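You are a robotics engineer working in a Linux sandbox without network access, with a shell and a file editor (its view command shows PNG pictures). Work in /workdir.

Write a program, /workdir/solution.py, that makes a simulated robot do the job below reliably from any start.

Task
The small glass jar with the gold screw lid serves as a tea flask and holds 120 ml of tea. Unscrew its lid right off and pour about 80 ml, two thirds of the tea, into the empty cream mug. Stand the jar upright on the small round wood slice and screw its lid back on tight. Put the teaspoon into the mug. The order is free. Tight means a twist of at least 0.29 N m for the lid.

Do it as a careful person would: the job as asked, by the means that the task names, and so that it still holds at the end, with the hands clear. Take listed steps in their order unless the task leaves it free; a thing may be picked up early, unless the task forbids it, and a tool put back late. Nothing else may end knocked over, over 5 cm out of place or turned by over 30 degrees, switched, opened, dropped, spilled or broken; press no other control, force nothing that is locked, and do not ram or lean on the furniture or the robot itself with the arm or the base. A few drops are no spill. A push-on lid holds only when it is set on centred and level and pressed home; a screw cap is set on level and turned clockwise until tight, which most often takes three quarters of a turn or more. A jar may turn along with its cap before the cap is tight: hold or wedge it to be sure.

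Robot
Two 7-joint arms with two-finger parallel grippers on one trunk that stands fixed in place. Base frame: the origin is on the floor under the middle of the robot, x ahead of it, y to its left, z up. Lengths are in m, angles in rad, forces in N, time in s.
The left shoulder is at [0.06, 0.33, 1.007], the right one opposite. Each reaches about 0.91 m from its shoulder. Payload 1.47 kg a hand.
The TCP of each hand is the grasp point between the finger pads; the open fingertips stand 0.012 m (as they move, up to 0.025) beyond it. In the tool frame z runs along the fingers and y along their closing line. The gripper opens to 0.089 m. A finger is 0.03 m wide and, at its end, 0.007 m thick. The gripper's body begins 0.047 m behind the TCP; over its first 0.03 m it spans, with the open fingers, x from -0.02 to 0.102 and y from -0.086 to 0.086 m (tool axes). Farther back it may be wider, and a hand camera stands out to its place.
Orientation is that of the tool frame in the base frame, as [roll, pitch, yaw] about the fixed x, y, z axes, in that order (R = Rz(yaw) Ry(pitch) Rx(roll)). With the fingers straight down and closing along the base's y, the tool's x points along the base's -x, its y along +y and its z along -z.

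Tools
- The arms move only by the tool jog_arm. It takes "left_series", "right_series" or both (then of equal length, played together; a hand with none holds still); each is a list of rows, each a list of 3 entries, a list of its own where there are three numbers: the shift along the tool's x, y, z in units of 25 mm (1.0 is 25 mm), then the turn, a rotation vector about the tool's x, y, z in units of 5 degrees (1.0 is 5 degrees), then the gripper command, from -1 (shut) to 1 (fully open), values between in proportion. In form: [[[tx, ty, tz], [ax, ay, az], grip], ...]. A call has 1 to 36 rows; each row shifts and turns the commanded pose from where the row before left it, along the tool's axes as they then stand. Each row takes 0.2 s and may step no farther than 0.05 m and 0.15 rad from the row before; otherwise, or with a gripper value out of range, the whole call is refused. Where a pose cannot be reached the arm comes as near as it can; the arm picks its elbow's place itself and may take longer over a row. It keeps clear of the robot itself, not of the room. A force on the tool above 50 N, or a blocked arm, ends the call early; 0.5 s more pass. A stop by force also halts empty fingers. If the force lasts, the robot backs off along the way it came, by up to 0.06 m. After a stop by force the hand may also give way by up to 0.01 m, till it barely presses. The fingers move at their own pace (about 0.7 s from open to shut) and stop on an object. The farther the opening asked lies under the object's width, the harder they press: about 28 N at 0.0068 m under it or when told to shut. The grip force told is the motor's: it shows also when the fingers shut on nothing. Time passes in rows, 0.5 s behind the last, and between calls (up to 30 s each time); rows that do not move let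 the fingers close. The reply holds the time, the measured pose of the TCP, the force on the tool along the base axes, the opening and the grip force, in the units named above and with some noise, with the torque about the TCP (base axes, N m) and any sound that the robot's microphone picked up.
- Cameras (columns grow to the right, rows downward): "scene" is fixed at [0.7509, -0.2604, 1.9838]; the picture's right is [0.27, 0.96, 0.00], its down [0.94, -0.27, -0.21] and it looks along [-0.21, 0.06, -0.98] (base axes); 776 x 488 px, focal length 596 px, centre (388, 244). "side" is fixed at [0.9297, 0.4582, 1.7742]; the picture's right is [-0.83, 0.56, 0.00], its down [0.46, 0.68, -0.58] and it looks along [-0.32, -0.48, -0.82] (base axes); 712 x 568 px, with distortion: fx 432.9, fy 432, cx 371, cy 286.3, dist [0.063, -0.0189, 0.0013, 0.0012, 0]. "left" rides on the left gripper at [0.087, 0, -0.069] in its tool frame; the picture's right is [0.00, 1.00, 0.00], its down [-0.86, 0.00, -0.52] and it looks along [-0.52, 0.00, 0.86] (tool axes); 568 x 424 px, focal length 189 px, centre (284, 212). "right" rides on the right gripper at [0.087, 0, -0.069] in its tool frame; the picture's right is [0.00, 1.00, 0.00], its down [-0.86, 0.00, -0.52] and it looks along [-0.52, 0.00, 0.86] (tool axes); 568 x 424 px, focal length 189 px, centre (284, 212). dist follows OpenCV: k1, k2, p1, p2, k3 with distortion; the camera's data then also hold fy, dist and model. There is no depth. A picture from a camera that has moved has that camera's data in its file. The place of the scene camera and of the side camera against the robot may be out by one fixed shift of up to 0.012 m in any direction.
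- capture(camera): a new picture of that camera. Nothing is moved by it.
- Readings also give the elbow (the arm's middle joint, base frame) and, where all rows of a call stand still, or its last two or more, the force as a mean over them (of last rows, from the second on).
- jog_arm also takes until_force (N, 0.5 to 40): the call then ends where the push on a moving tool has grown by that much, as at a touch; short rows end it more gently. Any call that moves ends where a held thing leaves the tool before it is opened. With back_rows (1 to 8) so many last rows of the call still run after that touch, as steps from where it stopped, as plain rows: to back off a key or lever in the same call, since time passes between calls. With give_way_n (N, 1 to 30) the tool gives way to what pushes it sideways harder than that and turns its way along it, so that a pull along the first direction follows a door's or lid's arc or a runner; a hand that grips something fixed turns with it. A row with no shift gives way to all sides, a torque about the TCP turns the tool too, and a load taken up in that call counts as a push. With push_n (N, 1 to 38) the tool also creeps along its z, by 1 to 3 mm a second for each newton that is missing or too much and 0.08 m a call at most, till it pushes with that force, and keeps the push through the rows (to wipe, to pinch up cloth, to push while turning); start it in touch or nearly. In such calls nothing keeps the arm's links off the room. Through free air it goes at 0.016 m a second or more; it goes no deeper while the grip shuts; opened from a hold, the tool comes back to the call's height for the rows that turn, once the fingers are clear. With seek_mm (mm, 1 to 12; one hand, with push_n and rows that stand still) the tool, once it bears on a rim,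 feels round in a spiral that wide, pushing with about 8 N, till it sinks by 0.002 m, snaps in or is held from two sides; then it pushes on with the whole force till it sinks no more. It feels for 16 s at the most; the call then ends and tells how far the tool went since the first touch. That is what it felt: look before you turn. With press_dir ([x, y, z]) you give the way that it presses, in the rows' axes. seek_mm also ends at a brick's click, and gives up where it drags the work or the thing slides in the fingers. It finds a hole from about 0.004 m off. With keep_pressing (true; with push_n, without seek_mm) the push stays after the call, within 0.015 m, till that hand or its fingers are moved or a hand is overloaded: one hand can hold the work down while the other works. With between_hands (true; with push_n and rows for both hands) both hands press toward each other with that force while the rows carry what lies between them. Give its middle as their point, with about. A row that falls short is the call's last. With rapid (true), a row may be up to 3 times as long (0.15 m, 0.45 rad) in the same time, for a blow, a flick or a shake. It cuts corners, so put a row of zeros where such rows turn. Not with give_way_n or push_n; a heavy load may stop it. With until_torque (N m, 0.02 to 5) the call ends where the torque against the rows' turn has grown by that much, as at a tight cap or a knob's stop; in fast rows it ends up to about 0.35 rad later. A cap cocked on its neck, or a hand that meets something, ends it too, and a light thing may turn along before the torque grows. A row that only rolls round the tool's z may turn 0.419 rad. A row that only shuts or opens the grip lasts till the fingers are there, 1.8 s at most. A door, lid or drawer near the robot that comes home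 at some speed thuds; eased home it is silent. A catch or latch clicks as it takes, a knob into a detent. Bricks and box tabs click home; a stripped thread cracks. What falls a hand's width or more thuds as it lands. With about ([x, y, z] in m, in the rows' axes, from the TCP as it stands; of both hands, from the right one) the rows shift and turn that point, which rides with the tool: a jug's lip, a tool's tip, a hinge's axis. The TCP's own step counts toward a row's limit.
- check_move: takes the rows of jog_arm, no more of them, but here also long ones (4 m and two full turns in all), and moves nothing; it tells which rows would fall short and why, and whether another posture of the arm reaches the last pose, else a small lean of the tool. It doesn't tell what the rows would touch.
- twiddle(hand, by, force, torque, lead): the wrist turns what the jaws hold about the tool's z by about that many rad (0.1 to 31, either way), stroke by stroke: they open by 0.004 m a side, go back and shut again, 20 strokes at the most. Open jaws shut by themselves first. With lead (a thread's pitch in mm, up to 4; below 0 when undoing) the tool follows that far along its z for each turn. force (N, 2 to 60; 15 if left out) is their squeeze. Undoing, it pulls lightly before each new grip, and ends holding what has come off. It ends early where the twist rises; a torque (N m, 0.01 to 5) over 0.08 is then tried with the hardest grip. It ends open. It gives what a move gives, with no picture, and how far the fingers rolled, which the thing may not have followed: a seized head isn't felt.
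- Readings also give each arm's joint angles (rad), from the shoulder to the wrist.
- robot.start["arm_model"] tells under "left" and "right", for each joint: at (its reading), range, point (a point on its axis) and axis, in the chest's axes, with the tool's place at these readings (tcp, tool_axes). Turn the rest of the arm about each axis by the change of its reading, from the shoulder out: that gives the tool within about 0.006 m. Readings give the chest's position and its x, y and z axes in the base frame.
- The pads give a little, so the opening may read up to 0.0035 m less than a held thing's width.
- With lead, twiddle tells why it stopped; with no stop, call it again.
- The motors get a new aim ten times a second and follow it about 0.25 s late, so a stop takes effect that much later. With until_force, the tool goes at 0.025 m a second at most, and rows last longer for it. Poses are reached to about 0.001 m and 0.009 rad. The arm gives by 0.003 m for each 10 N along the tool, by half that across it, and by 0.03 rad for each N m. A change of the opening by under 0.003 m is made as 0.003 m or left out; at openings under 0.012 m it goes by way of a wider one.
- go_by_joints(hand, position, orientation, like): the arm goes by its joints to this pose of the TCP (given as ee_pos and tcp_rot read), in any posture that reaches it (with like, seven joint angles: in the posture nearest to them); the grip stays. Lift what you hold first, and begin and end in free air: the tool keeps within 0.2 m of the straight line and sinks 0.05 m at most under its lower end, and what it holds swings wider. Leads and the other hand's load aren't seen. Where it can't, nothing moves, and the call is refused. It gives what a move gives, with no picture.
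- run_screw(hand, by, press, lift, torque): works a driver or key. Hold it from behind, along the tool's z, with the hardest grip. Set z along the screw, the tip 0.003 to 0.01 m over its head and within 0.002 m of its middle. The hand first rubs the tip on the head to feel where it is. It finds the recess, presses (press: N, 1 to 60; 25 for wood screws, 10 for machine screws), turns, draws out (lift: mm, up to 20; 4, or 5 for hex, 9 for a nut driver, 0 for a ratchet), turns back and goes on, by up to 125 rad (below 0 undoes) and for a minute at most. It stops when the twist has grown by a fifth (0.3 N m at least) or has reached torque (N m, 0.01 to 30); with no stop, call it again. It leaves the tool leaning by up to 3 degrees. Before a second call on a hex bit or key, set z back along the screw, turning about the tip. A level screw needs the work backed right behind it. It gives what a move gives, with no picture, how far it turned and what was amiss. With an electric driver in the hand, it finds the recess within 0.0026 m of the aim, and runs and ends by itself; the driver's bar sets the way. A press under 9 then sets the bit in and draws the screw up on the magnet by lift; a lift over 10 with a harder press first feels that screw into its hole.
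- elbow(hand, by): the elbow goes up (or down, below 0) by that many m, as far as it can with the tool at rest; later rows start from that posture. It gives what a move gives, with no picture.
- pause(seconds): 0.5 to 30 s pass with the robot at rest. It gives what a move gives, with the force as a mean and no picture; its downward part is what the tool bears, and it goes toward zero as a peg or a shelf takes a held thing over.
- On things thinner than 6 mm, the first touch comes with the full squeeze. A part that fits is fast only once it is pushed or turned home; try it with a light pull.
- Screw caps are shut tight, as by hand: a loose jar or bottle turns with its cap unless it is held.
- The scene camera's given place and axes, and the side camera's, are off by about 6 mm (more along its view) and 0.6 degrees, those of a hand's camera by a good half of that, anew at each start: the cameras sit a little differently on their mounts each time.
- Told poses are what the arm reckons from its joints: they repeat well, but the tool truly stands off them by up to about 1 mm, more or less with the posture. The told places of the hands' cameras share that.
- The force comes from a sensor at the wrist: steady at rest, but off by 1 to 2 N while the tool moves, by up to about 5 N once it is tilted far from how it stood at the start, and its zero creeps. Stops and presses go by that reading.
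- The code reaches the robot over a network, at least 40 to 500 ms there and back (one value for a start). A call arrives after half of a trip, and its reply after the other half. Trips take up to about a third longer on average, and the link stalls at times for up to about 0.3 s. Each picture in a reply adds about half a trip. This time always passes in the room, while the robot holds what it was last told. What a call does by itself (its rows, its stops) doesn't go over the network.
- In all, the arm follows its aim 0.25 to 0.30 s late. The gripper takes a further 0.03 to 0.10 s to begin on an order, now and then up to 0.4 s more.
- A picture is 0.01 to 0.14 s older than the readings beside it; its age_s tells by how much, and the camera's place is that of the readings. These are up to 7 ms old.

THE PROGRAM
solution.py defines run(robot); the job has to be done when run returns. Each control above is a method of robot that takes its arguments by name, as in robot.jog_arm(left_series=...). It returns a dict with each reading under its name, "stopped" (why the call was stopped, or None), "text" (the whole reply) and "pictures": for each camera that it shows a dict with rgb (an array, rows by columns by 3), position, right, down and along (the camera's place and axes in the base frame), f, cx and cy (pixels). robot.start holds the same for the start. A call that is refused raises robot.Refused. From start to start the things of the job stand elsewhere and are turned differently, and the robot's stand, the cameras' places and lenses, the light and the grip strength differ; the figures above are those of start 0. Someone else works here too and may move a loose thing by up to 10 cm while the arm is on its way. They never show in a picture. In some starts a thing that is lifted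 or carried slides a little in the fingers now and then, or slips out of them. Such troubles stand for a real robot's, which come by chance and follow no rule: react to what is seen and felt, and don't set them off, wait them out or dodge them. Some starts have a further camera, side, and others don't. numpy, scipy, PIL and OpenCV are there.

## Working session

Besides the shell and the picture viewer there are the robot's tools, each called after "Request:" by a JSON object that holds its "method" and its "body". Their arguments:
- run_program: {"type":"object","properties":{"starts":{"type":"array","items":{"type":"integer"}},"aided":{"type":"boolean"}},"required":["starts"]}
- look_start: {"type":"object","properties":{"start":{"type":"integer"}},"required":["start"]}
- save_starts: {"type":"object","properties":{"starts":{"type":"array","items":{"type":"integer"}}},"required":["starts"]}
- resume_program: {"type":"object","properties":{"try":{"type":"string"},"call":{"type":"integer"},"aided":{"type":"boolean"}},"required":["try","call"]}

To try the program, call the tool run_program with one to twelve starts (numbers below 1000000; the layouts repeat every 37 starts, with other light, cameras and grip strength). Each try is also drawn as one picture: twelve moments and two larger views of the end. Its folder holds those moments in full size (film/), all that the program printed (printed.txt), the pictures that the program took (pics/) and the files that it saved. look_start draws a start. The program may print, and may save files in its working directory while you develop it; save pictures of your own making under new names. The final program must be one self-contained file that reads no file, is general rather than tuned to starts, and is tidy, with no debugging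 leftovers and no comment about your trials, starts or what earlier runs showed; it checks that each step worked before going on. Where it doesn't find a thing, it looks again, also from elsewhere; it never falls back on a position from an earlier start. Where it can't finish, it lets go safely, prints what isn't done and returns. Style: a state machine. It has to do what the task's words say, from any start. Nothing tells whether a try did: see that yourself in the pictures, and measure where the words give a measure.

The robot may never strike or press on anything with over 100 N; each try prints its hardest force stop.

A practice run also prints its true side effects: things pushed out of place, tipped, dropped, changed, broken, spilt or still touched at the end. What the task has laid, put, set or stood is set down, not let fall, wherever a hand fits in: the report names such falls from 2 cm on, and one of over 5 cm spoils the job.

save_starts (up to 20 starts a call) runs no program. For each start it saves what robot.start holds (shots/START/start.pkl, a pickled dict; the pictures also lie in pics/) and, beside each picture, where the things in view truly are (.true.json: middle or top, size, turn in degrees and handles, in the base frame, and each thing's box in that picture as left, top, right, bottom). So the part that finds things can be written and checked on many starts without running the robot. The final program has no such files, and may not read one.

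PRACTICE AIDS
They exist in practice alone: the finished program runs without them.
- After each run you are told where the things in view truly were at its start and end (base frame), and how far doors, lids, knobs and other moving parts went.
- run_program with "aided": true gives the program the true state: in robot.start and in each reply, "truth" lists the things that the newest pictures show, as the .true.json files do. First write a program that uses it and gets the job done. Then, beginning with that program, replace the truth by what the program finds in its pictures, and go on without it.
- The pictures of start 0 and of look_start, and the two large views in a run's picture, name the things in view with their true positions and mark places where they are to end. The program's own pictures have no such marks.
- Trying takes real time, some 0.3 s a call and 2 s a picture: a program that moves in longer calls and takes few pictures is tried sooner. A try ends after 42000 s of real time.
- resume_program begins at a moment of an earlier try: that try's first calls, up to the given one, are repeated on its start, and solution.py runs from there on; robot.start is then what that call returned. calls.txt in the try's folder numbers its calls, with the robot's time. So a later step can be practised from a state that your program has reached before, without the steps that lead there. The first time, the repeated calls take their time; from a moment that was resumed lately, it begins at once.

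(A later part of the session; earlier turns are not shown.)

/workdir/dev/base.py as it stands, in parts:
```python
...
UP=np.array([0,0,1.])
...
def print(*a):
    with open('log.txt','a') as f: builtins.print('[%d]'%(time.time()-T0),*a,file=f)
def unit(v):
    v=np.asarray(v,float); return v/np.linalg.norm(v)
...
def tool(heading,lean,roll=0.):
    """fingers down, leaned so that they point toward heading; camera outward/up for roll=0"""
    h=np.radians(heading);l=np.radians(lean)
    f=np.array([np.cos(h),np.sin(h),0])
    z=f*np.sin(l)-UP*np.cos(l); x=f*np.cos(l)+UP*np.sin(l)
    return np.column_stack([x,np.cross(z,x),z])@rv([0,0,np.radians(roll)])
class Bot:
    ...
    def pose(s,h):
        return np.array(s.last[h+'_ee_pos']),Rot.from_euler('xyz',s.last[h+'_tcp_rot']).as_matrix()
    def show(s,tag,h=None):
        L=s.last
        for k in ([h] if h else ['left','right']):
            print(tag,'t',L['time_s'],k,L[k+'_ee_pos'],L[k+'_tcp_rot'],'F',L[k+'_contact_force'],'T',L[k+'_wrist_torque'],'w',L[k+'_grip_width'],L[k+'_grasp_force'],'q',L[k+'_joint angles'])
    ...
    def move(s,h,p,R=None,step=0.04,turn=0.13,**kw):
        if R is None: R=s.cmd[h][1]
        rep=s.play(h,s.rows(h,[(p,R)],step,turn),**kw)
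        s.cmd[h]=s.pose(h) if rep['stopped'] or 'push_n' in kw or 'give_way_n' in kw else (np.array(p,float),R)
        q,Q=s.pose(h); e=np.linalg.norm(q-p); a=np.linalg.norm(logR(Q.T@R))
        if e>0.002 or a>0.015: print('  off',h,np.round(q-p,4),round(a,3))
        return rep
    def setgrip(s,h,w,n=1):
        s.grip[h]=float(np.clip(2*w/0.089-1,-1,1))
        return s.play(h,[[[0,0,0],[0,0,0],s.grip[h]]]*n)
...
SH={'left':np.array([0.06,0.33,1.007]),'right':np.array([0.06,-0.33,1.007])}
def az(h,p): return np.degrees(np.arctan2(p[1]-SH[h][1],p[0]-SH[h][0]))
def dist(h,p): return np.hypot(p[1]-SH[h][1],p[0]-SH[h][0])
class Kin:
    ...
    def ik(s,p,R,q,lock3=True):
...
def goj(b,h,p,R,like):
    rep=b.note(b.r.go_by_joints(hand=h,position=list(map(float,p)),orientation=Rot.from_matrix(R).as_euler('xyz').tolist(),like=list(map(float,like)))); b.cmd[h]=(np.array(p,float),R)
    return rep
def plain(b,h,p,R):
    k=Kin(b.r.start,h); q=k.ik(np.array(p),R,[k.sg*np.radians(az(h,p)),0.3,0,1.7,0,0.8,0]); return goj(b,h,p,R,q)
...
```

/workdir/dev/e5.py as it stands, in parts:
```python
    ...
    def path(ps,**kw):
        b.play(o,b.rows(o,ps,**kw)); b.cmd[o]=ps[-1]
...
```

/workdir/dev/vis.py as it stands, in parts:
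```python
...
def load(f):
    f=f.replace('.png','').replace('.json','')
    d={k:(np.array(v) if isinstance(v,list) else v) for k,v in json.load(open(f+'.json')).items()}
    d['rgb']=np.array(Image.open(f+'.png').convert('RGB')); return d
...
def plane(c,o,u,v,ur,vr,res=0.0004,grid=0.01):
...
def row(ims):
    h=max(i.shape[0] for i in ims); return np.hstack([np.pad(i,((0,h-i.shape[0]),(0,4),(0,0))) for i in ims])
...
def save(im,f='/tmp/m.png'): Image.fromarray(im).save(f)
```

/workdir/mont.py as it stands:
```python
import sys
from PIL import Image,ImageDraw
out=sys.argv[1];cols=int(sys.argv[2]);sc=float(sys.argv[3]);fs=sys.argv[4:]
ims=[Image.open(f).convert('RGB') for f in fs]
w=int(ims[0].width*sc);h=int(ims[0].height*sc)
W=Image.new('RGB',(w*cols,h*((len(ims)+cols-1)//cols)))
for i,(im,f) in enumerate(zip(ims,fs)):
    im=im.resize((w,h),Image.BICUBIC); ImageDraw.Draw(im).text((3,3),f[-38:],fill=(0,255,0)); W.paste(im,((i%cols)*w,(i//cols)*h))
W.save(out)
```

```bash
cd /workdir; d=$(ls -d runs/* | tail -1); echo $d; cut -c1-190 $d/log.txt; python3 mont.py /tmp/m.png 3 1 $(ls $d/pics/*.png | grep -v 000_ | tail -n 8)
```

```text
runs/008_start2
[9]    TRUE [['button jar', [0.643, -0.218, 0.794], 94.0, 0, [0.75, 0.838]], ['lid', [0.643, -0.218, 0.834], 94.0, 0, [0.826, 0.841]]]
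[26] pre0 t 19.0 left [0.6025, -0.1169, 0.9602] [-3.141, -1.044, -0.688] F [0.3, 0.1, 0.6] T [0.04, 0.08, -0.05] w 0.0887 0.1 q [0.66, 0.478, 0.047, 2.009, 0.058, -0.391, -0.066]
[30] pre t 20.8 left [0.6182, -0.1294, 0.9598] [-0.005, -1.449, 2.456] F [0.6, -0.2, 0.3] T [0.01, 0.01, -0.03] w 0.0887 0.0 q [0.677, 0.965, 0.014, 1.735, -0.009, -1.251, -0.009]
[37] held t 24.2 left [0.6801, -0.1803, 0.9599] [-0.007, -1.447, 2.457] F [0.2, 0.3, 0.1] T [0.0, -0.03, -0.08] w 0.0653 27.6 q [0.677, 1.178, 0.017, 1.279, -0.012, -1.011, -0.01]
[52] lid gripped t 33.1 right [0.6799, -0.1798, 1.0286] [-3.141, -0.002, -2.466] F [-0.1, 0.0, 0.3] T [0.0, -0.01, 0.0] w 0.0571 28.0 q [0.396, 0.654, -0.29, 0.965, 0.173, 1.545, 2.625]
[62] undone t 37.8 right [0.6801, -0.1802, 1.0315] [-3.14, -0.003, 2.946] F [0.1, 0.1, 1.8] T [-0.05, -0.01, -0.01] w 0.0571 27.5 q [-0.04, 0.698, 0.536, 0.935, -0.335, 1.585, -2.562]
[66] pull t 39.9 right [0.6803, -0.1799, 1.0557] [-3.138, -0.004, 2.943] F [0.3, -0.2, -0.3] T [0.04, 0.03, -0.01] w 0.0571 27.9 q [0.005, 0.738, 0.524, 0.789, -0.346, 1.684, -2.574]
[72] away t 42.6 right [0.6503, -0.3699, 1.0578] [3.14, -0.002, 2.944] F [-0.2, 0.0, -0.3] T [0.01, -0.03, 0.0] w 0.0571 28.2 q [-0.461, 0.476, 0.574, 1.213, -0.251, 1.522, -2.871]
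[73]    TRUE [['button jar', [0.68, -0.18, 0.973], 96.0, 0, [0.929, 1.017]], ['lid', [0.65, -0.37, 1.042], 46.0, 0, [1.034, 1.05]]]
[106] over t 47.9 left [0.7301, 0.1477, 0.9432] [3.138, -1.254, -0.267] F [-0.1, 0.5, -2.7] T [-0.04, -0.03, -0.06] w 0.0653 28.1 q [0.333, 0.613, -0.093, 2.056, -0.04, -0.782, 0.077]
[118] 48 t 50.1 left [0.7355, 0.1458, 0.8845] [3.137, -0.857, -0.262] F [0.2, -0.1, -1.9] T [0.01, 0.06, -0.01] w 0.0653 28.1 q [0.272, 0.574, -0.028, 1.953, -0.106, -0.243, 0.105]
[122]    TRUE [['button jar', [0.744, 0.143, 0.894], 109.0, 48, [0.829, 0.959]], ['lid', [0.65, -0.37, 1.042], 46.0, 0, [1.034, 1.05]]]
[173] 70 t 53.1 left [0.7319, 0.1463, 0.8831] [3.138, -0.472, -0.267] F [-0.1, 0.0, -2.2] T [0.0, 0.0, 0.0] w 0.0653 27.7 q [0.197, 0.571, 0.079, 1.686, -0.084, 0.415, 0.054]
[245] 76 t 56.2 left [0.7326, 0.1472, 0.8853] [3.138, -0.367, -0.265] F [0.1, 0.2, -2.0] T [-0.02, 0.01, -0.02] w 0.0653 27.9 q [0.195, 0.613, 0.086, 1.557, -0.072, 0.609, 0.042]
[251]    TRUE [['button jar', [0.745, 0.143, 0.889], 88.0, 76, [0.832, 0.947]], ['lid', [0.65, -0.37, 1.042], 46.0, 0, [1.034, 1.05]]]
[251] {'name': 'mug', 'centre': [0.807, 0.108, 0.797], 'size': [0.116, 0.078, 0.095], 'yaw': -83.0, 'tilt': 0, 'foot_top_z': [0.75, 0.845], 'handles': [[0.813, 0.055, 0.805]]}
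[301] back t 59.7 left [0.7302, 0.148, 0.9432] [-3.138, -1.25, -0.272] F [0.1, 0.2, -2.0] T [-0.02, -0.02, -0.03] w 0.0653 27.6 q [0.375, 0.613, -0.148, 2.056, -0.059, -0.775, 0.117]
[329] back t 65.1 left [0.6801, -0.1796, 0.9595] [0.01, -1.448, 2.44] F [0.3, 0.1, -1.9] T [0.0, -0.01, -0.04] w 0.0653 28.3 q [0.682, 1.178, 0.007, 1.281, -0.007, -1.011, -0.002]
[330]    TRUE [['button jar', [0.68, -0.179, 0.973], 96.0, 0, [0.929, 1.017]], ['lid', [0.65, -0.37, 1.042], 46.0, 0, [1.034, 1.05]]]
[342] STOP stopped in row 15 (right hand): the force on the tool changed by as much as was asked; the commanded pose now lies on the row's line, as far along as the tool got
[342]   off right [-0.0004  0.0006  0.0061] 0.002
[342] seated t 71.6 right [0.6796, -0.1794, 1.0301] [3.141, -0.002, 2.944] F [0.1, 0.6, 1.9] T [-0.09, 0.03, 0.01] w 0.0571 27.7 q [-0.061, 0.698, 0.571, 0.951, -0.354, 1.576, -2.55]
[351] screw t 75.2 right [0.6804, -0.1797, 1.0263] [3.142, 0.005, -0.988] F [-1.0, 1.7, 3.7] T [0.06, 0.01, 0.04] w 0.0571 28.2 q [0.271, 0.641, -0.061, 0.972, 0.042, 1.531, 1.206]
[351] None
[365] screw t 82.3 right [0.6802, -0.1802, 1.0261] [3.138, 0.003, -1.805] F [0.2, 1.0, 1.0] T [-0.02, -0.02, -0.01] w 0.0571 28.1 q [0.34, 0.644, -0.19, 0.977, 0.119, 1.532, 1.988]
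[365] stopped in row 21 (right hand): the torque grew by the amount asked; the commanded pose is now the measured one
[386]   off left [ 0.0002  0.0024 -0.0034] 0.025
[388]    TRUE [['button jar', [0.68, -0.179, 0.969], 95.0, 1, [0.925, 1.014]], ['lid', [0.68, -0.18, 1.009], 134.0, 1, [1.002, 1.017]]]
[394]   off left [ 0.0033  0.0009 -0.0035] 0.022
[399]   off left [ 0.0068 -0.0014 -0.0036] 0.027
[401] end t 97.9 left [0.744, 0.1439, 0.9114] [3.14, -0.609, -0.292] F [0.0, 0.2, 0.0] T [-0.03, -0.01, -0.03] w 0.0887 0.0 q [-0.26, 0.63, 0.59, 1.695, -0.737, 0.361, 0.463]
[401] {'name': 'mug', 'centre': [0.807, 0.108, 0.797], 'size': [0.116, 0.078, 0.095], 'yaw': -83.0, 'tilt': 0, 'foot_top_z': [0.75, 0.845], 'handles': [[0.813, 0.055, 0.805]]}
```

View /tmp/m.png

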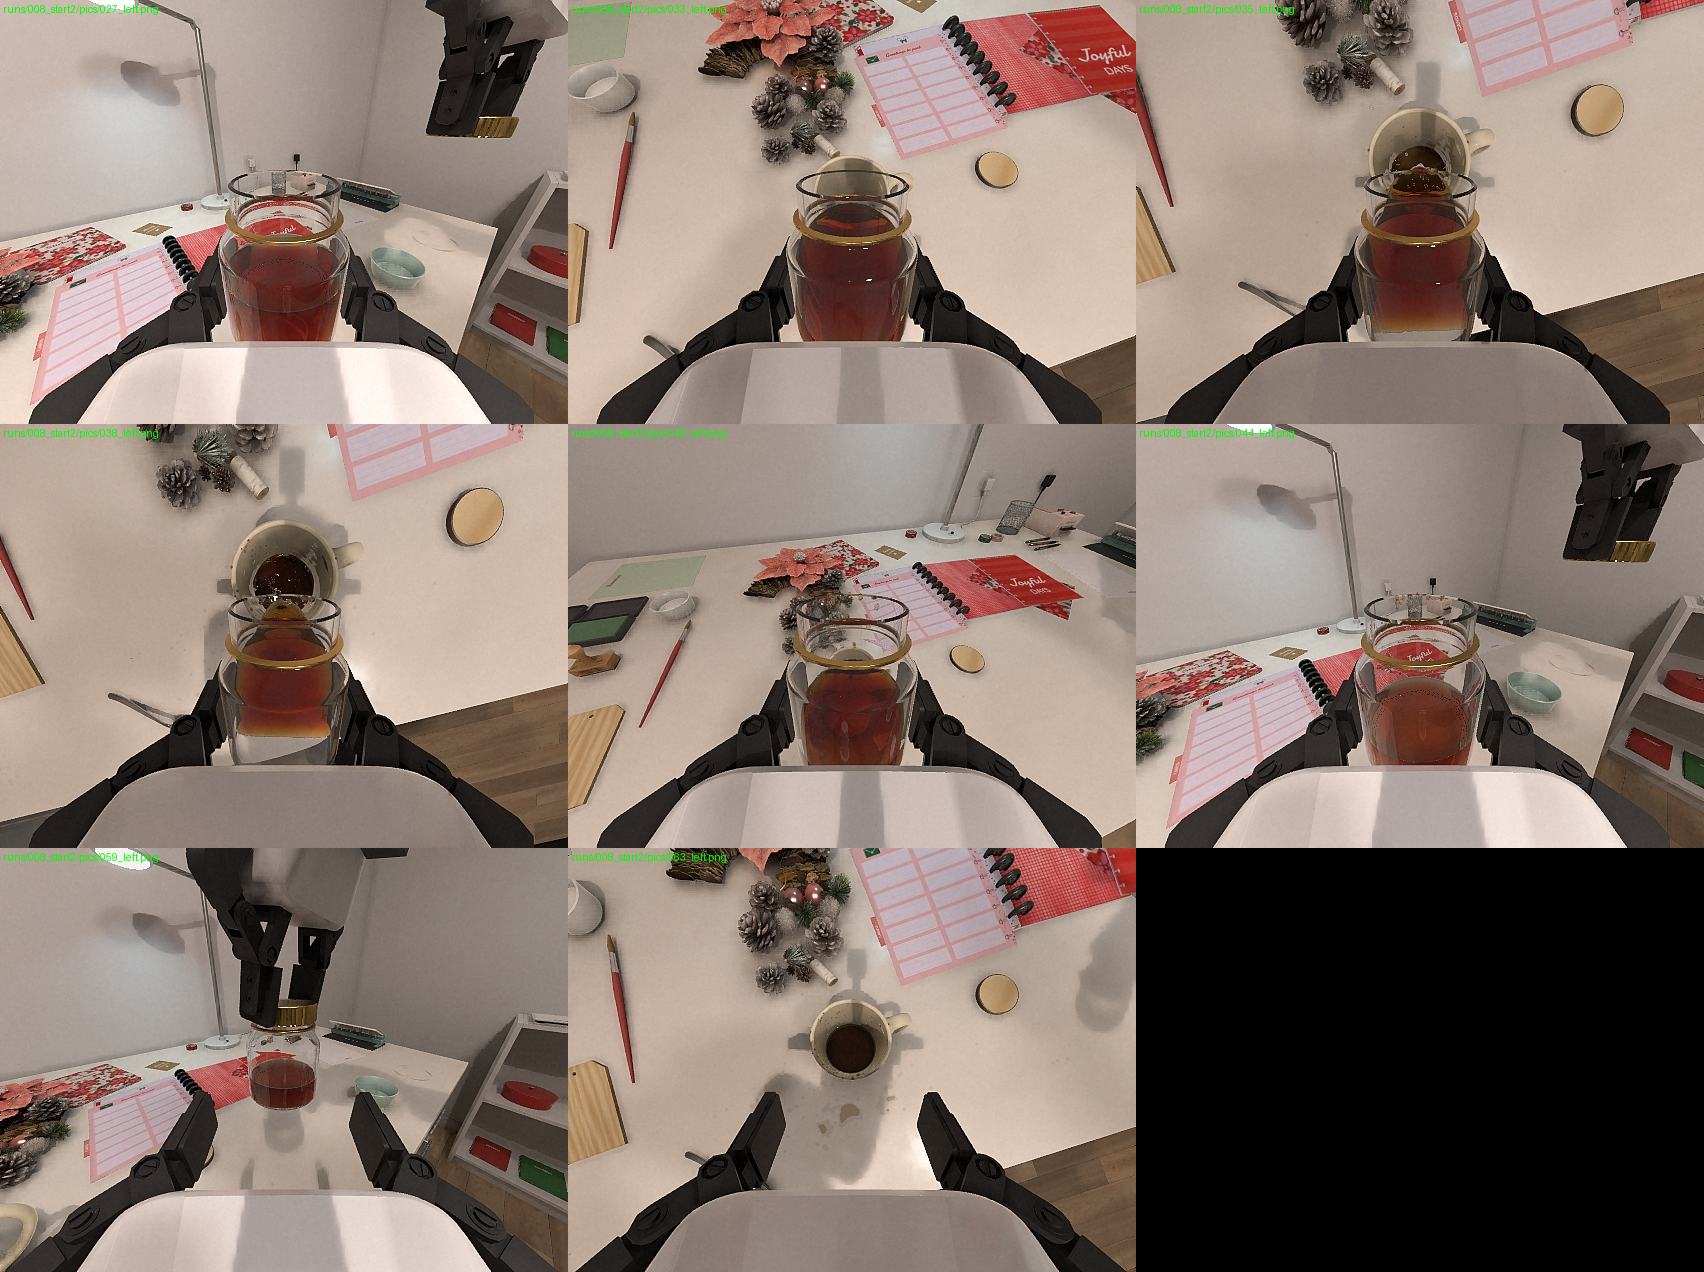

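```bash
cd /workdir; python3 -c "
import sys; sys.path.insert(0,'dev')
from vis import *
P='runs/008_start2/pics/'
c=load(P+'059_left'); a=plane(c,[0.68,-0.179,0.925],c['right'],[0,0,1],(-0.045,0.045),(-0.03,0.1),0.00025)
c=load(P+'063_left'); b=plane(c,[0.805,0.127,0.75],[0,-1,0],[1,0,0],(-0.1,0.08),(-0.16,0.08),0.00046,0)
cr=[cv2.resize(load(P+f)['rgb'][90:350,205:365],None,fx=2,fy=2,interpolation=cv2.INTER_CUBIC) for f in ('035_left','038_left','044_left')]
save(row([a,b]+cr))
"; ls runs/008_start2/film
```

```text
00_0s.png
01_7s.png
02_19s.png
03_24s.png
04_38s.png
05_45s.png
06_56s.png
07_63s.png
08_82s.png
09_87s.png
10_98s.png
11_98s.png
```

View /tmp/m.png

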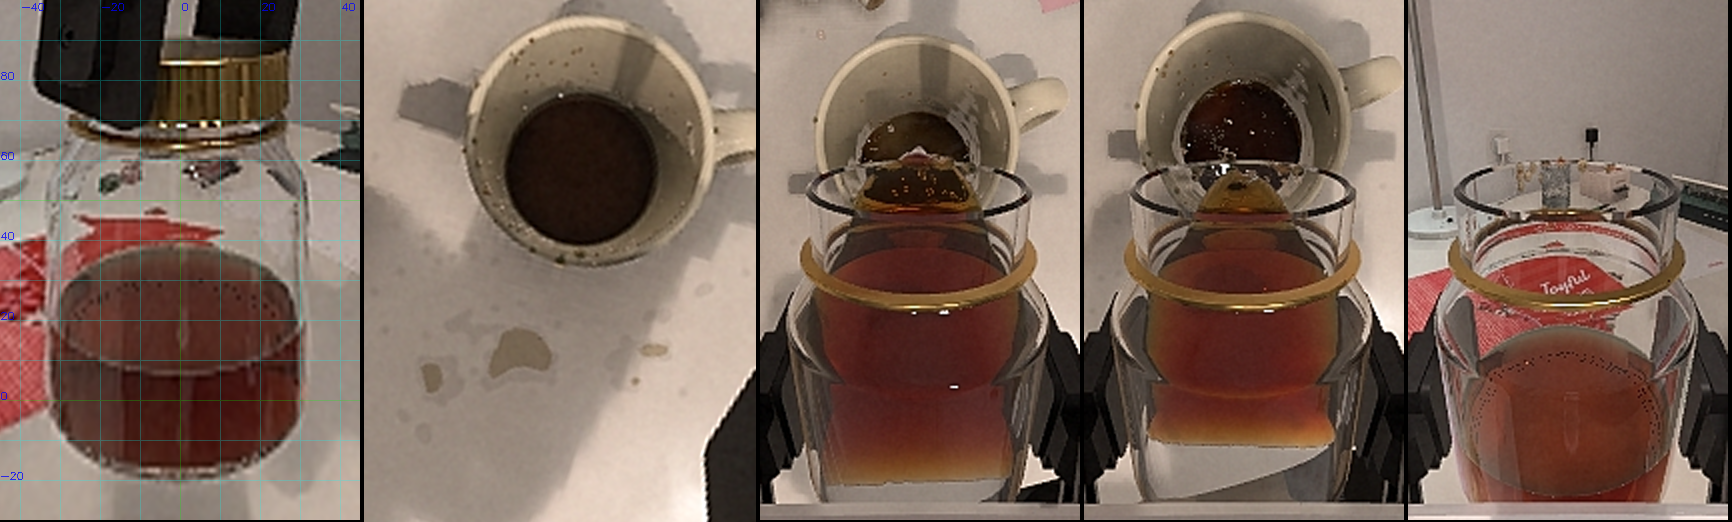

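```bash
cd /workdir; cat > dev/e6.py <<'E'
def run(robot):
    b=Bot(robot); shots=[]
    def cap(tag,h):
        c=b.cap(h); shots.append((tag,h,c,b.pose(h),dict(b.truth))); pickle.dump(shots,open('shots.pkl','wb'))
    for k,y in (('left',0.25),('right',-0.25)):
        plain(b,k,[0.56,y,1.0],tool(0,35))
    for k in SH: cap('survey',k)
    for n in ('button jar','birch slice','mug'):
        p=np.array(b.truth[n]['centre']); h=min(SH,key=lambda k:dist(k,p)); f=unit((p-SH[h])*[1,1,0])
        plain(b,h,p*[1,1,0]-f*0.04+UP*0.93,tool(az(h,p),28)); cap(n,h)
        plain(b,h,[0.56,0.3*np.sign(SH[h][1]),1.0],tool(0,35))
    h='left'
    def sp():
        t=b.truth['teaspoon']; u=np.array([np.cos(np.radians(t['yaw'])),np.sin(np.radians(t['yaw'])),0]); g=np.array(t['centre'])-u*0.055; g[2]=0.75
        f=unit((g-SH[h])*[1,1,0]); lean=np.radians(np.clip((dist(h,g)-0.69)/0.004,0,30))
        z=f*np.sin(lean)-UP*np.cos(lean); y=unit(np.cross(z,-u)); R=np.column_stack([np.cross(y,z),y,z])
        return g-z*0.0245+UP*(abs(R[2,0])*0.015),R
    g,R=sp(); k=Kin(robot.start,h)
    for j7 in (0,2.5,-2.5):
        q=k.ik(g+UP*0.15,R,[k.sg*np.radians(az(h,g)),0.5,0,1.5,0,0.8,j7],False)
        if q is not None: break
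    print('tilt x,y',np.degrees(R[2,:2]),q)
    if q is None: return
    goj(b,h,g+UP*0.15,R,q); cap('teaspoon',h); g,R=sp()
    b.move(h,g+UP*0.06,R); cap('teaspoon',h); g,R=sp(); b.grip[h]=-0.5
    b.move(h,g+UP*0.02,R); cap('teaspoon',h); g,R=sp(); b.move(h,g+UP*0.012,R)
    b.move(h,g-UP*0.004,R,step=0.0015,until_force=3); b.show('touch',h); print('dz',b.pose(h)[0][2]-g[2])
    g=b.pose(h)[0]+UP*0.0005; b.move(h,g,R); b.setgrip(h,0.013); b.move(h,g-UP*abs(R[2,1])*0.006); b.setgrip(h,0); b.show('grip',h)
    def rel():
        cap('held',h); p,Q=b.pose(h); t=b.truth['teaspoon']; print('rel',np.round(Q.T@(t['centre']-p),3),t['tilt'],b.last['left_grip_width'],b.last['stopped'])
    b.move(h,g+UP*0.15,R,step=0.015); rel()
    for i in range(2): b.move(h,g+UP*0.15+[-0.08,0.05,0],R,step=0.015); b.move(h,g+UP*0.15,R,step=0.015)
    rel()
    b.move(h,g+UP*0.002,R,step=0.015); b.setgrip(h,0.03); b.move(h,g+UP*0.1,R)
E
cat dev/base.py dev/e6.py > solution.py
```

```text
(no output)
```

Request:
{"method": "run_program", "body": {"starts": [0,3,8,10,11,12,16,22,26,31], "aided": true}}

```text
start 0: the program ran to its end; ended at 54 s after 35 calls; force stops 0; side effects: none; picture: runs/009_start0/film.png
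truly, at the start (base frame, m): button jar middle [0.797, -0.242, 0.794], turned 166.0 degrees; mug middle [0.729, 0.051, 0.797], turned 161.0 degrees; birch slice middle [0.76, -0.125, 0.754], turned 101.0 degrees; teaspoon middle [0.774, 0.35, 0.757], turned 73.0 degrees
truly, at the end (base frame, m): button jar middle [0.797, -0.242, 0.794], turned 166.0 degrees; mug middle [0.729, 0.051, 0.797], turned 161.0 degrees; birch slice middle [0.76, -0.125, 0.754], turned 101.0 degrees; teaspoon middle [0.774, 0.35, 0.757], turned 74.0 degrees; frosted pine cone middle [0.937, 0.257, 0.765], turned -90.0 degrees; frosted cone pick middle [0.945, 0.212, 0.773], turned -90.0 degrees; birch stick middle [0.926, 0.182, 0.757], turned -152.0 degrees; birch stick middle [0.963, 0.202, 0.756], turned -152.0 degrees; frosted pine cone middle [0.997, 0.253, 0.774], turned -90.0 degrees; frosted pine cone middle [0.972, 0.166, 0.77], turned -90.0 degrees; lid middle [0.797, -0.242, 0.834], turned 166.0 degrees; wool pompom middle [1.014, 0.213, 0.763], turned -90.0 degrees; plywood plaque middle [0.83, 0.56, 0.752], turned -87.0 degrees; pine sprig middle [1.011, 0.184, 0.768], turned -89.0 degrees; glue brush middle [0.96, 0.48, 0.755], turned -4.0 degrees; wool pompom middle [1.012, 0.149, 0.764], turned -89.0 degrees
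truly, parts that move: planner back cover turns from 0 (shut) to 190 (open) degrees: 184.8 at the start, 184.8 to 184.8 on the way, 184.8 at the end; planner front cover turns from -2 (shut) to 190 (open) degrees: 184.8 at the start, 184.8 to 184.8 on the way, 184.8 at the end

start 3: the program ran to its end; ended at 51 s after 35 calls; force stops 0; side effects: none; picture: runs/009_start3/film.png
truly, at the start (base frame, m): button jar middle [0.804, -0.336, 0.794], turned 24.0 degrees; mug middle [0.828, -0.158, 0.797], turned 125.0 degrees; birch slice middle [0.67, -0.233, 0.754], turned -74.0 degrees; teaspoon middle [0.759, 0.122, 0.757], turned -179.0 degrees
truly, at the end (base frame, m): button jar middle [0.804, -0.336, 0.794], turned 24.0 degrees; mug middle [0.828, -0.158, 0.797], turned 125.0 degrees; birch slice middle [0.67, -0.233, 0.754], turned -74.0 degrees; teaspoon middle [0.759, 0.12, 0.757], turned 179.0 degrees; birch stick middle [0.976, 0.182, 0.757], turned -152.0 degrees; frosted cone pick middle [0.995, 0.212, 0.773], turned -90.0 degrees; frosted pine cone middle [1.023, 0.166, 0.77], turned -90.0 degrees; frosted pine cone middle [0.987, 0.257, 0.765], turned -90.0 degrees; birch stick middle [1.013, 0.202, 0.756], turned -152.0 degrees; wool pompom middle [1.062, 0.148, 0.764], turned -89.0 degrees; pine sprig middle [1.062, 0.183, 0.768], turned -89.0 degrees; lid middle [0.804, -0.336, 0.834], turned 24.0 degrees; frosted pine cone middle [1.047, 0.253, 0.774], turned -90.0 degrees; wool pompom middle [1.064, 0.213, 0.763], turned -90.0 degrees; card list page middle [1.048, -0.014, 0.758], its own corners [[0.926, 0.076, 0.754], [0.934, -0.104, 0.762], [1.169, -0.093, 0.763], [1.161, 0.086, 0.754]], 100% lying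 open; pine sprig middle [1.087, 0.129, 0.768], turned -90.0 degrees
truly, parts that move: planner back cover turns from 0 (shut) to 190 (open) degrees: 184.8 at the start, 184.8 to 184.8 on the way, 184.8 at the end; planner front cover turns from -2 (shut) to 190 (open) degrees: 184.8 at the start, 184.8 to 184.8 on the way, 184.8 at the end

start 8: the program ran to its end; ended at 62 s after 35 calls; force stops 0; side effects: none; picture: runs/009_start8/film.png
truly, at the start (base frame, m): button jar middle [0.729, -0.244, 0.794], turned -17.0 degrees; mug middle [0.812, 0.153, 0.797], turned -148.0 degrees; birch slice middle [0.776, -0.043, 0.754], turned 49.0 degrees; teaspoon middle [0.779, 0.413, 0.757], turned 70.0 degrees; lid middle [0.729, -0.244, 0.834], turned -17.0 degrees
truly, at the end (base frame, m): button jar middle [0.729, -0.244, 0.794], turned -17.0 degrees; mug middle [0.812, 0.153, 0.797], turned -148.0 degrees; birch slice middle [0.776, -0.043, 0.754], turned 49.0 degrees; teaspoon middle [0.793, 0.409, 0.757], turned 74.0 degrees; lid middle [0.729, -0.244, 0.834], turned -17.0 degrees; frosted pine cone middle [0.987, 0.307, 0.765], turned -90.0 degrees; frosted cone pick middle [0.995, 0.262, 0.773], turned -90.0 degrees; birch stick middle [0.976, 0.232, 0.757], turned -152.0 degrees; birch stick middle [1.013, 0.252, 0.756], turned -152.0 degrees; plywood plaque middle [0.88, 0.61, 0.752], turned -87.0 degrees; frosted pine cone middle [1.047, 0.303, 0.774], turned -90.0 degrees; frosted pine cone middle [1.023, 0.216, 0.77], turned -90.0 degrees; bead dish middle [0.755, -0.408, 0.77], turned -90.0 degrees; glue brush middle [1.01, 0.53, 0.755], turned -4.0 degrees; wool pompom middle [1.064, 0.263, 0.763], turned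 -90.0 degrees; pine sprig middle [1.062, 0.233, 0.768], turned -89.0 degrees
truly, parts that move: planner back cover turns from 0 (shut) to 190 (open) degrees: 184.8 at the start, 184.8 to 184.8 on the way, 184.8 at the end; planner front cover turns from -2 (shut) to 190 (open) degrees: 184.8 at the start, 184.8 to 184.8 on the way, 184.8 at the end

start 10: the program ran to its end; ended at 60 s after 35 calls; force stops 0; side effects: none; picture: runs/009_start10/film.png
truly, at the start (base frame, m): button jar middle [0.556, -0.267, 0.794], turned -1.0 degrees; mug middle [0.766, 0.09, 0.797], turned -66.0 degrees; birch slice middle [0.563, 0.116, 0.754], turned -46.0 degrees; teaspoon middle [0.655, 0.257, 0.757], turned -31.0 degrees; lid middle [0.556, -0.267, 0.834], turned -1.0 degrees
truly, at the end (base frame, m): button jar middle [0.556, -0.267, 0.794], turned -1.0 degrees; mug middle [0.766, 0.09, 0.797], turned -66.0 degrees; birch slice middle [0.563, 0.116, 0.754], turned -46.0 degrees; teaspoon middle [0.656, 0.262, 0.757], turned -27.0 degrees; lid middle [0.556, -0.267, 0.834], turned -1.0 degrees; plywood plaque middle [0.78, 0.51, 0.752], turned -87.0 degrees; frosted pine cone middle [0.887, 0.207, 0.765], turned -90.0 degrees; frosted cone pick middle [0.895, 0.162, 0.773], turned -90.0 degrees; bead dish middle [0.655, -0.512, 0.77], turned -90.0 degrees; birch stick middle [0.876, 0.132, 0.757], turned -152.0 degrees; birch stick middle [0.913, 0.152, 0.756], turned -152.0 degrees; frosted pine cone middle [0.947, 0.203, 0.774], turned -90.0 degrees; glue brush middle [0.91, 0.43, 0.755], turned -4.0 degrees; frosted pine cone middle [0.923, 0.116, 0.77], turned -90.0 degrees; plywood gift tag middle [0.776, 0.615, 0.752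], turned -109.0 degrees; wool pompom middle [0.964, 0.163, 0.763], turned -90.0 degrees

start 11: the program ran to its end; ended at 54 s after 35 calls; force stops 0; side effects: none; picture: runs/009_start11/film.png
truly, at the start (base frame, m): button jar middle [0.728, -0.231, 0.794], turned 53.0 degrees; mug middle [0.693, -0.005, 0.797], turned 137.0 degrees; birch slice middle [0.816, 0.001, 0.754], turned 80.0 degrees; teaspoon middle [0.754, 0.287, 0.757], turned -169.0 degrees
truly, at the end (base frame, m): button jar middle [0.728, -0.231, 0.794], turned 53.0 degrees; mug middle [0.693, -0.005, 0.797], turned 137.0 degrees; birch slice middle [0.816, 0.001, 0.754], turned 80.0 degrees; teaspoon middle [0.755, 0.287, 0.757], turned -169.0 degrees; frosted pine cone middle [0.937, 0.207, 0.765], turned -90.0 degrees; frosted cone pick middle [0.945, 0.162, 0.773], turned -90.0 degrees; birch stick middle [0.926, 0.132, 0.757], turned -152.0 degrees; lid middle [0.728, -0.231, 0.834], turned 53.0 degrees; frosted pine cone middle [0.997, 0.203, 0.774], turned -90.0 degrees; plywood plaque middle [0.83, 0.51, 0.752], turned -87.0 degrees; glue brush middle [0.96, 0.43, 0.755], turned -4.0 degrees; birch stick middle [0.963, 0.152, 0.756], turned -152.0 degrees; frosted pine cone middle [0.973, 0.116, 0.77], turned -90.0 degrees; wool pompom middle [1.014, 0.163, 0.763], turned -90.0 degrees; pine sprig middle [1.012, 0.134, 0.768], turned -89.0 degrees; frosted pine cone middle [1.053, 0.185, 0.767], turned -90.0 degrees
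truly, parts that move: planner back cover turns from 0 (shut) to 190 (open) degrees: 184.8 at the start, 184.8 to 184.8 on the way, 184.8 at the end; planner front cover turns from -2 (shut) to 190 (open) degrees: 184.8 at the start, 184.8 to 184.8 on the way, 184.8 at the end

start 12: the program ran to its end; ended at 51 s after 35 calls; force stops 0; side effects: none; picture: runs/009_start12/film.png
truly, at the start (base frame, m): button jar middle [0.696, -0.368, 0.794], turned 137.0 degrees; mug middle [0.744, -0.057, 0.797], turned -171.0 degrees; birch slice middle [0.622, -0.04, 0.754], turned 108.0 degrees; teaspoon middle [0.748, 0.196, 0.757], turned -40.0 degrees
truly, at the end (base frame, m): button jar middle [0.696, -0.368, 0.794], turned 137.0 degrees; mug middle [0.744, -0.057, 0.797], turned -171.0 degrees; birch slice middle [0.622, -0.04, 0.754], turned 108.0 degrees; teaspoon middle [0.749, 0.197, 0.757], turned -41.0 degrees; lid middle [0.696, -0.368, 0.834], turned 137.0 degrees; birch stick middle [0.926, 0.182, 0.757], turned -152.0 degrees; frosted pine cone middle [0.937, 0.257, 0.765], turned -90.0 degrees; frosted cone pick middle [0.945, 0.212, 0.773], turned -90.0 degrees; birch stick middle [0.963, 0.202, 0.756], turned -152.0 degrees; frosted pine cone middle [0.973, 0.166, 0.77], turned -90.0 degrees; frosted pine cone middle [0.997, 0.253, 0.774], turned -90.0 degrees; pine sprig middle [1.012, 0.184, 0.768], turned -89.0 degrees; wool pompom middle [1.014, 0.213, 0.763], turned -90.0 degrees; wool pompom middle [1.012, 0.148, 0.764], turned -89.0 degrees; mini bauble middle [1.043, 0.193, 0.767], turned -102.0 degrees; mini bauble middle [1.04, 0.161, 0.767], turned -102.0 degrees
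truly, parts that move: planner back cover turns from 0 (shut) to 190 (open) degrees: 184.8 at the start, 184.8 to 184.8 on the way, 184.8 at the end; planner front cover turns from -2 (shut) to 190 (open) degrees: 184.8 at the start, 184.8 to 184.8 on the way, 184.8 at the end

start 16: the program ran to its end; ended at 64 s after 35 calls; force stops 0; side effects: none; picture: runs/009_start16/film.png
truly, at the start (base frame, m): button jar middle [0.813, -0.161, 0.794], turned -173.0 degrees; mug middle [0.701, 0.24, 0.797], turned -132.0 degrees; birch slice middle [0.647, -0.229, 0.754], turned 146.0 degrees; teaspoon middle [0.819, 0.167, 0.757], turned 92.0 degrees
truly, at the end (base frame, m): button jar middle [0.813, -0.161, 0.794], turned -173.0 degrees; mug middle [0.701, 0.24, 0.797], turned -132.0 degrees; birch slice middle [0.647, -0.229, 0.754], turned 146.0 degrees; teaspoon middle [0.82, 0.167, 0.757], turned 93.0 degrees; birch stick middle [0.926, 0.232, 0.757], turned -152.0 degrees; frosted pine cone middle [0.973, 0.216, 0.77], turned -90.0 degrees; frosted cone pick middle [0.945, 0.262, 0.773], turned -90.0 degrees; card list page middle [0.998, 0.036, 0.758], its own corners [[0.876, 0.126, 0.754], [0.884, -0.054, 0.762], [1.119, -0.043, 0.763], [1.111, 0.136, 0.754]], 100% lying open; cards divider middle [0.999, 0.036, 0.757], its own corners [[0.877, 0.124, 0.753], [0.887, -0.056, 0.762], [1.121, -0.043, 0.762], [1.111, 0.137, 0.753]], 100% lying open; card list page middle [1.0, 0.035, 0.758], its own corners [[0.877, 0.123, 0.753], [0.888, -0.056, 0.762], [1.123, -0.041, 0.762], [1.111, 0.138, 0.753]], 100% lying open; birch stick middle [0.963, 0.252, 0.756], turned -152.0 degrees; wool pompom middle [1.012, 0.198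, 0.764], turned -89.0 degrees; pine sprig middle [1.012, 0.234, 0.768], turned -89.0 degrees; frosted pine cone middle [0.937, 0.307, 0.765], turned -90.0 degrees; pine sprig middle [1.037, 0.179, 0.768], turned -90.0 degrees; planner front cover middle [1.028, 0.03, 0.755], turned to 184.8 degrees (shut -2.0, open 190.0)
truly, parts that move: planner back cover turns from 0 (shut) to 190 (open) degrees: 184.8 at the start, 184.8 to 184.8 on the way, 184.8 at the end; planner front cover turns from -2 (shut) to 190 (open) degrees: 184.8 at the start, 184.8 to 184.8 on the way, 184.8 at the end

start 22: the program ran to its end; ended at 56 s after 35 calls; force stops 0; side effects: none; picture: runs/009_start22/film.png
truly, at the start (base frame, m): button jar middle [0.81, -0.155, 0.794], turned 122.0 degrees; mug middle [0.838, 0.259, 0.797], turned 97.0 degrees; birch slice middle [0.674, 0.188, 0.754], turned -114.0 degrees; teaspoon middle [0.767, 0.409, 0.757], turned -62.0 degrees
truly, at the end (base frame, m): button jar middle [0.81, -0.155, 0.794], turned 122.0 degrees; mug middle [0.838, 0.259, 0.797], turned 97.0 degrees; birch slice middle [0.674, 0.188, 0.754], turned -114.0 degrees; teaspoon middle [0.709, 0.438, 0.757], turned -58.0 degrees; plywood plaque middle [0.88, 0.51, 0.752], turned -87.0 degrees; plywood gift tag middle [0.876, 0.615, 0.752], turned -109.0 degrees; bead dish middle [0.755, -0.369, 0.77], turned -90.0 degrees; lid middle [0.81, -0.155, 0.834], turned 122.0 degrees; plywood gift tag middle [0.888, 0.715, 0.752], turned -95.0 degrees; glue brush middle [1.01, 0.43, 0.755], turned -4.0 degrees; posted stamp middle [1.035, 0.55, 0.779], turned -87.0 degrees; joy stamp middle [1.027, 0.645, 0.779], turned -97.0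 degrees; frosted pine cone middle [0.987, 0.207, 0.765], turned -90.0 degrees
truly, parts that move: planner front cover turns from -2 (shut) to 190 (open) degrees: 184.8 at the start, 184.8 to 184.8 on the way, 184.8 at the end; planner back cover turns from 0 (shut) to 190 (open) degrees: 184.8 at the start, 184.8 to 184.8 on the way, 184.8 at the end

start 26: the program ran to its end; ended at 57 s after 35 calls; force stops 0; side effects: none; picture: runs/009_start26/film.png
truly, at the start (base frame, m): button jar middle [0.704, -0.175, 0.794], turned 101.0 degrees; mug middle [0.642, 0.183, 0.797], turned -38.0 degrees; birch slice middle [0.746, -0.045, 0.754], turned 72.0 degrees; teaspoon middle [0.813, 0.384, 0.757], turned 111.0 degrees
truly, at the end (base frame, m): button jar middle [0.704, -0.175, 0.794], turned 101.0 degrees; mug middle [0.642, 0.183, 0.797], turned -38.0 degrees; birch slice middle [0.746, -0.045, 0.754], turned 72.0 degrees; teaspoon middle [0.815, 0.385, 0.757], turned 113.0 degrees; frosted pine cone middle [0.937, 0.307, 0.765], turned -90.0 degrees; frosted cone pick middle [0.945, 0.262, 0.773], turned -90.0 degrees; birch stick middle [0.926, 0.232, 0.757], turned -152.0 degrees; birch stick middle [0.963, 0.252, 0.756], turned -152.0 degrees; frosted pine cone middle [0.997, 0.303, 0.774], turned -90.0 degrees; frosted pine cone middle [0.973, 0.216, 0.77], turned -90.0 degrees; wool pompom middle [1.014, 0.263, 0.763], turned -90.0 degrees; pine sprig middle [1.012, 0.234, 0.768], turned -89.0 degrees; lid middle [0.704, -0.175, 0.834], turned 101.0 degrees; wool pompom middle [1.012, 0.198, 0.764], turned -89.0 degrees; mini bauble middle [1.043, 0.243, 0.767], turned -102.0 degrees; frosted pine cone middle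 [1.053, 0.285, 0.767], turned -90.0 degrees
truly, parts that move: planner back cover turns from 0 (shut) to 190 (open) degrees: 184.8 at the start, 184.8 to 184.8 on the way, 184.8 at the end; planner front cover turns from -2 (shut) to 190 (open) degrees: 184.8 at the start, 184.8 to 184.8 on the way, 184.8 at the end

start 31: the program ran to its end; ended at 58 s after 35 calls; force stops 0; side effects: none; picture: runs/009_start31/film.png
truly, at the start (base frame, m): button jar middle [0.749, -0.077, 0.794], turned -139.0 degrees; mug middle [0.578, 0.159, 0.797], turned -116.0 degrees; birch slice middle [0.649, -0.14, 0.754], turned 108.0 degrees; teaspoon middle [0.709, 0.331, 0.757], turned 4.0 degrees
truly, at the end (base frame, m): button jar middle [0.749, -0.077, 0.794], turned -139.0 degrees; mug middle [0.578, 0.159, 0.797], turned -116.0 degrees; birch slice middle [0.649, -0.14, 0.754], turned 108.0 degrees; teaspoon middle [0.708, 0.33, 0.757], turned 3.0 degrees; frosted pine cone middle [0.887, 0.307, 0.765], turned -90.0 degrees; birch stick middle [0.876, 0.232, 0.757], turned -152.0 degrees; frosted cone pick middle [0.895, 0.262, 0.773], turned -90.0 degrees; bead dish middle [0.58, -0.46, 0.77], turned -90.0 degrees; birch stick middle [0.913, 0.252, 0.756], turned -152.0 degrees; frosted pine cone middle [0.923, 0.216, 0.77], turned -90.0 degrees; frosted pine cone middle [0.947, 0.303, 0.774], turned -90.0 degrees; plywood plaque middle [0.78, 0.61, 0.752], turned -87.0 degrees; lid middle [0.749, -0.077, 0.834], turned -139.0 degrees; wool pompom middle [0.964, 0.263, 0.763], turned -90.0 degrees; pine sprig middle [0.962, 0.234, 0.768], turned -89.0 degrees; wool pompom middle [0.962, 0.198, 0.764], turned -89.0 degrees
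truly, parts that move: planner back cover turns from 0 (shut) to 190 (open) degrees: 184.8 at the start, 184.8 to 184.8 on the way, 184.8 at the end; planner front cover turns from -2 (shut) to 190 (open) degrees: 184.8 at the start, 184.8 to 184.8 on the way, 184.8 at the end
```

```bash
cd /workdir; for d in runs/009_*; do echo $d $(grep -E "tilt|dz|rel" $d/log.txt | cut -d' ' -f2- | cut -c1-75 | sed 's/\] \[.*/]/') $(grep grip $d/log.txt | grep -o "F [^T]*T"); done
```

```text
runs/009_start0 tilt x,y [-0.53647156 -2.10220016] dz 0.0013771230209661534 rel [-0.055 0.001 0.018] 3 0.0083 None rel [-0.055 0.001 0.017] 3 0.0083 None F [0.4, -0.1, 1.0] T
runs/009_start10 tilt x,y [-0. 0.] dz 0.0 rel [-0.053 0.002 0.093] 18 0.0 stopped in row 6 (left hand): the held th rel [-0.053 0.001 0.168] 18 0.0 None F [-0.2, 0.3, 1.0] T
runs/009_start11 tilt x,y [14.08739287 3.4929828 ] dz 0.001611035843405939 rel [-0.053 0.001 0.009] 1 0.0084 None rel [-0.053 0.001 0.01 ] 1 0.0084 None F [-0.1, 0.1, 0.3] T
runs/009_start12 tilt x,y [-0. 0.] dz 0.0008000000000000229 rel [-0.055 -0. 0.015] 4 0.0088 None rel [-0.055 -0. 0.015] 5 0.0088 None F [-0.3, 0.1, 1.7] T
runs/009_start16 tilt x,y [ 6.91161552 -23.56602614] dz 0.006755275298294006 rel [-0.073 0.062 0.155] 0 0.0 None rel [-0.073 0.061 0.155] 0 0.0 None F [0.6, 0.1, 0.1] T
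runs/009_start22 tilt x,y [-0.22568236 0.72051278] dz 0.0016000000000000458 rel [-0.055 -0.003 0.02 ] 92 0.0037 None rel [-0.055 -0.004 0.02 ] 92 0.0037 None F [0.2, -0.3, 6.1] T
runs/009_start26 tilt x,y [ 6.77641035 -19.06415339] dz 0.0075043429889940505 rel [-0.073 0.048 0.16 ] 0 0.0 None rel [-0.073 0.049 0.162] 0 0.0 None F [-0.2, -0.2, -0.4] T
runs/009_start3 tilt x,y [21.30821652 6.79173708] dz 0.001965014735654469 rel [-0.107 -0.016 0.143] 5 0.0 None rel [-0.107 -0.015 0.143] 5 0.0 None F [-0.5, 0.4, 2.0] T
runs/009_start31 tilt x,y [ 0. -0.] dz 0.000200000000000089 rel [-0.054 0. 0.015] 3 0.0087 None rel [-0.054 -0. 0.016] 4 0.0087 None F [-0.3, -0.3, 1.8] T
runs/009_start8 tilt x,y [-1.04302511 -2.51336762] dz 0.0015545841861603904 rel [-0.055 0.003 0.17 ] 0 0.0 None rel [-0.054 0.002 0.17 ] 0 0.0 None F [-0.7, -0.2, 3.4] T
```

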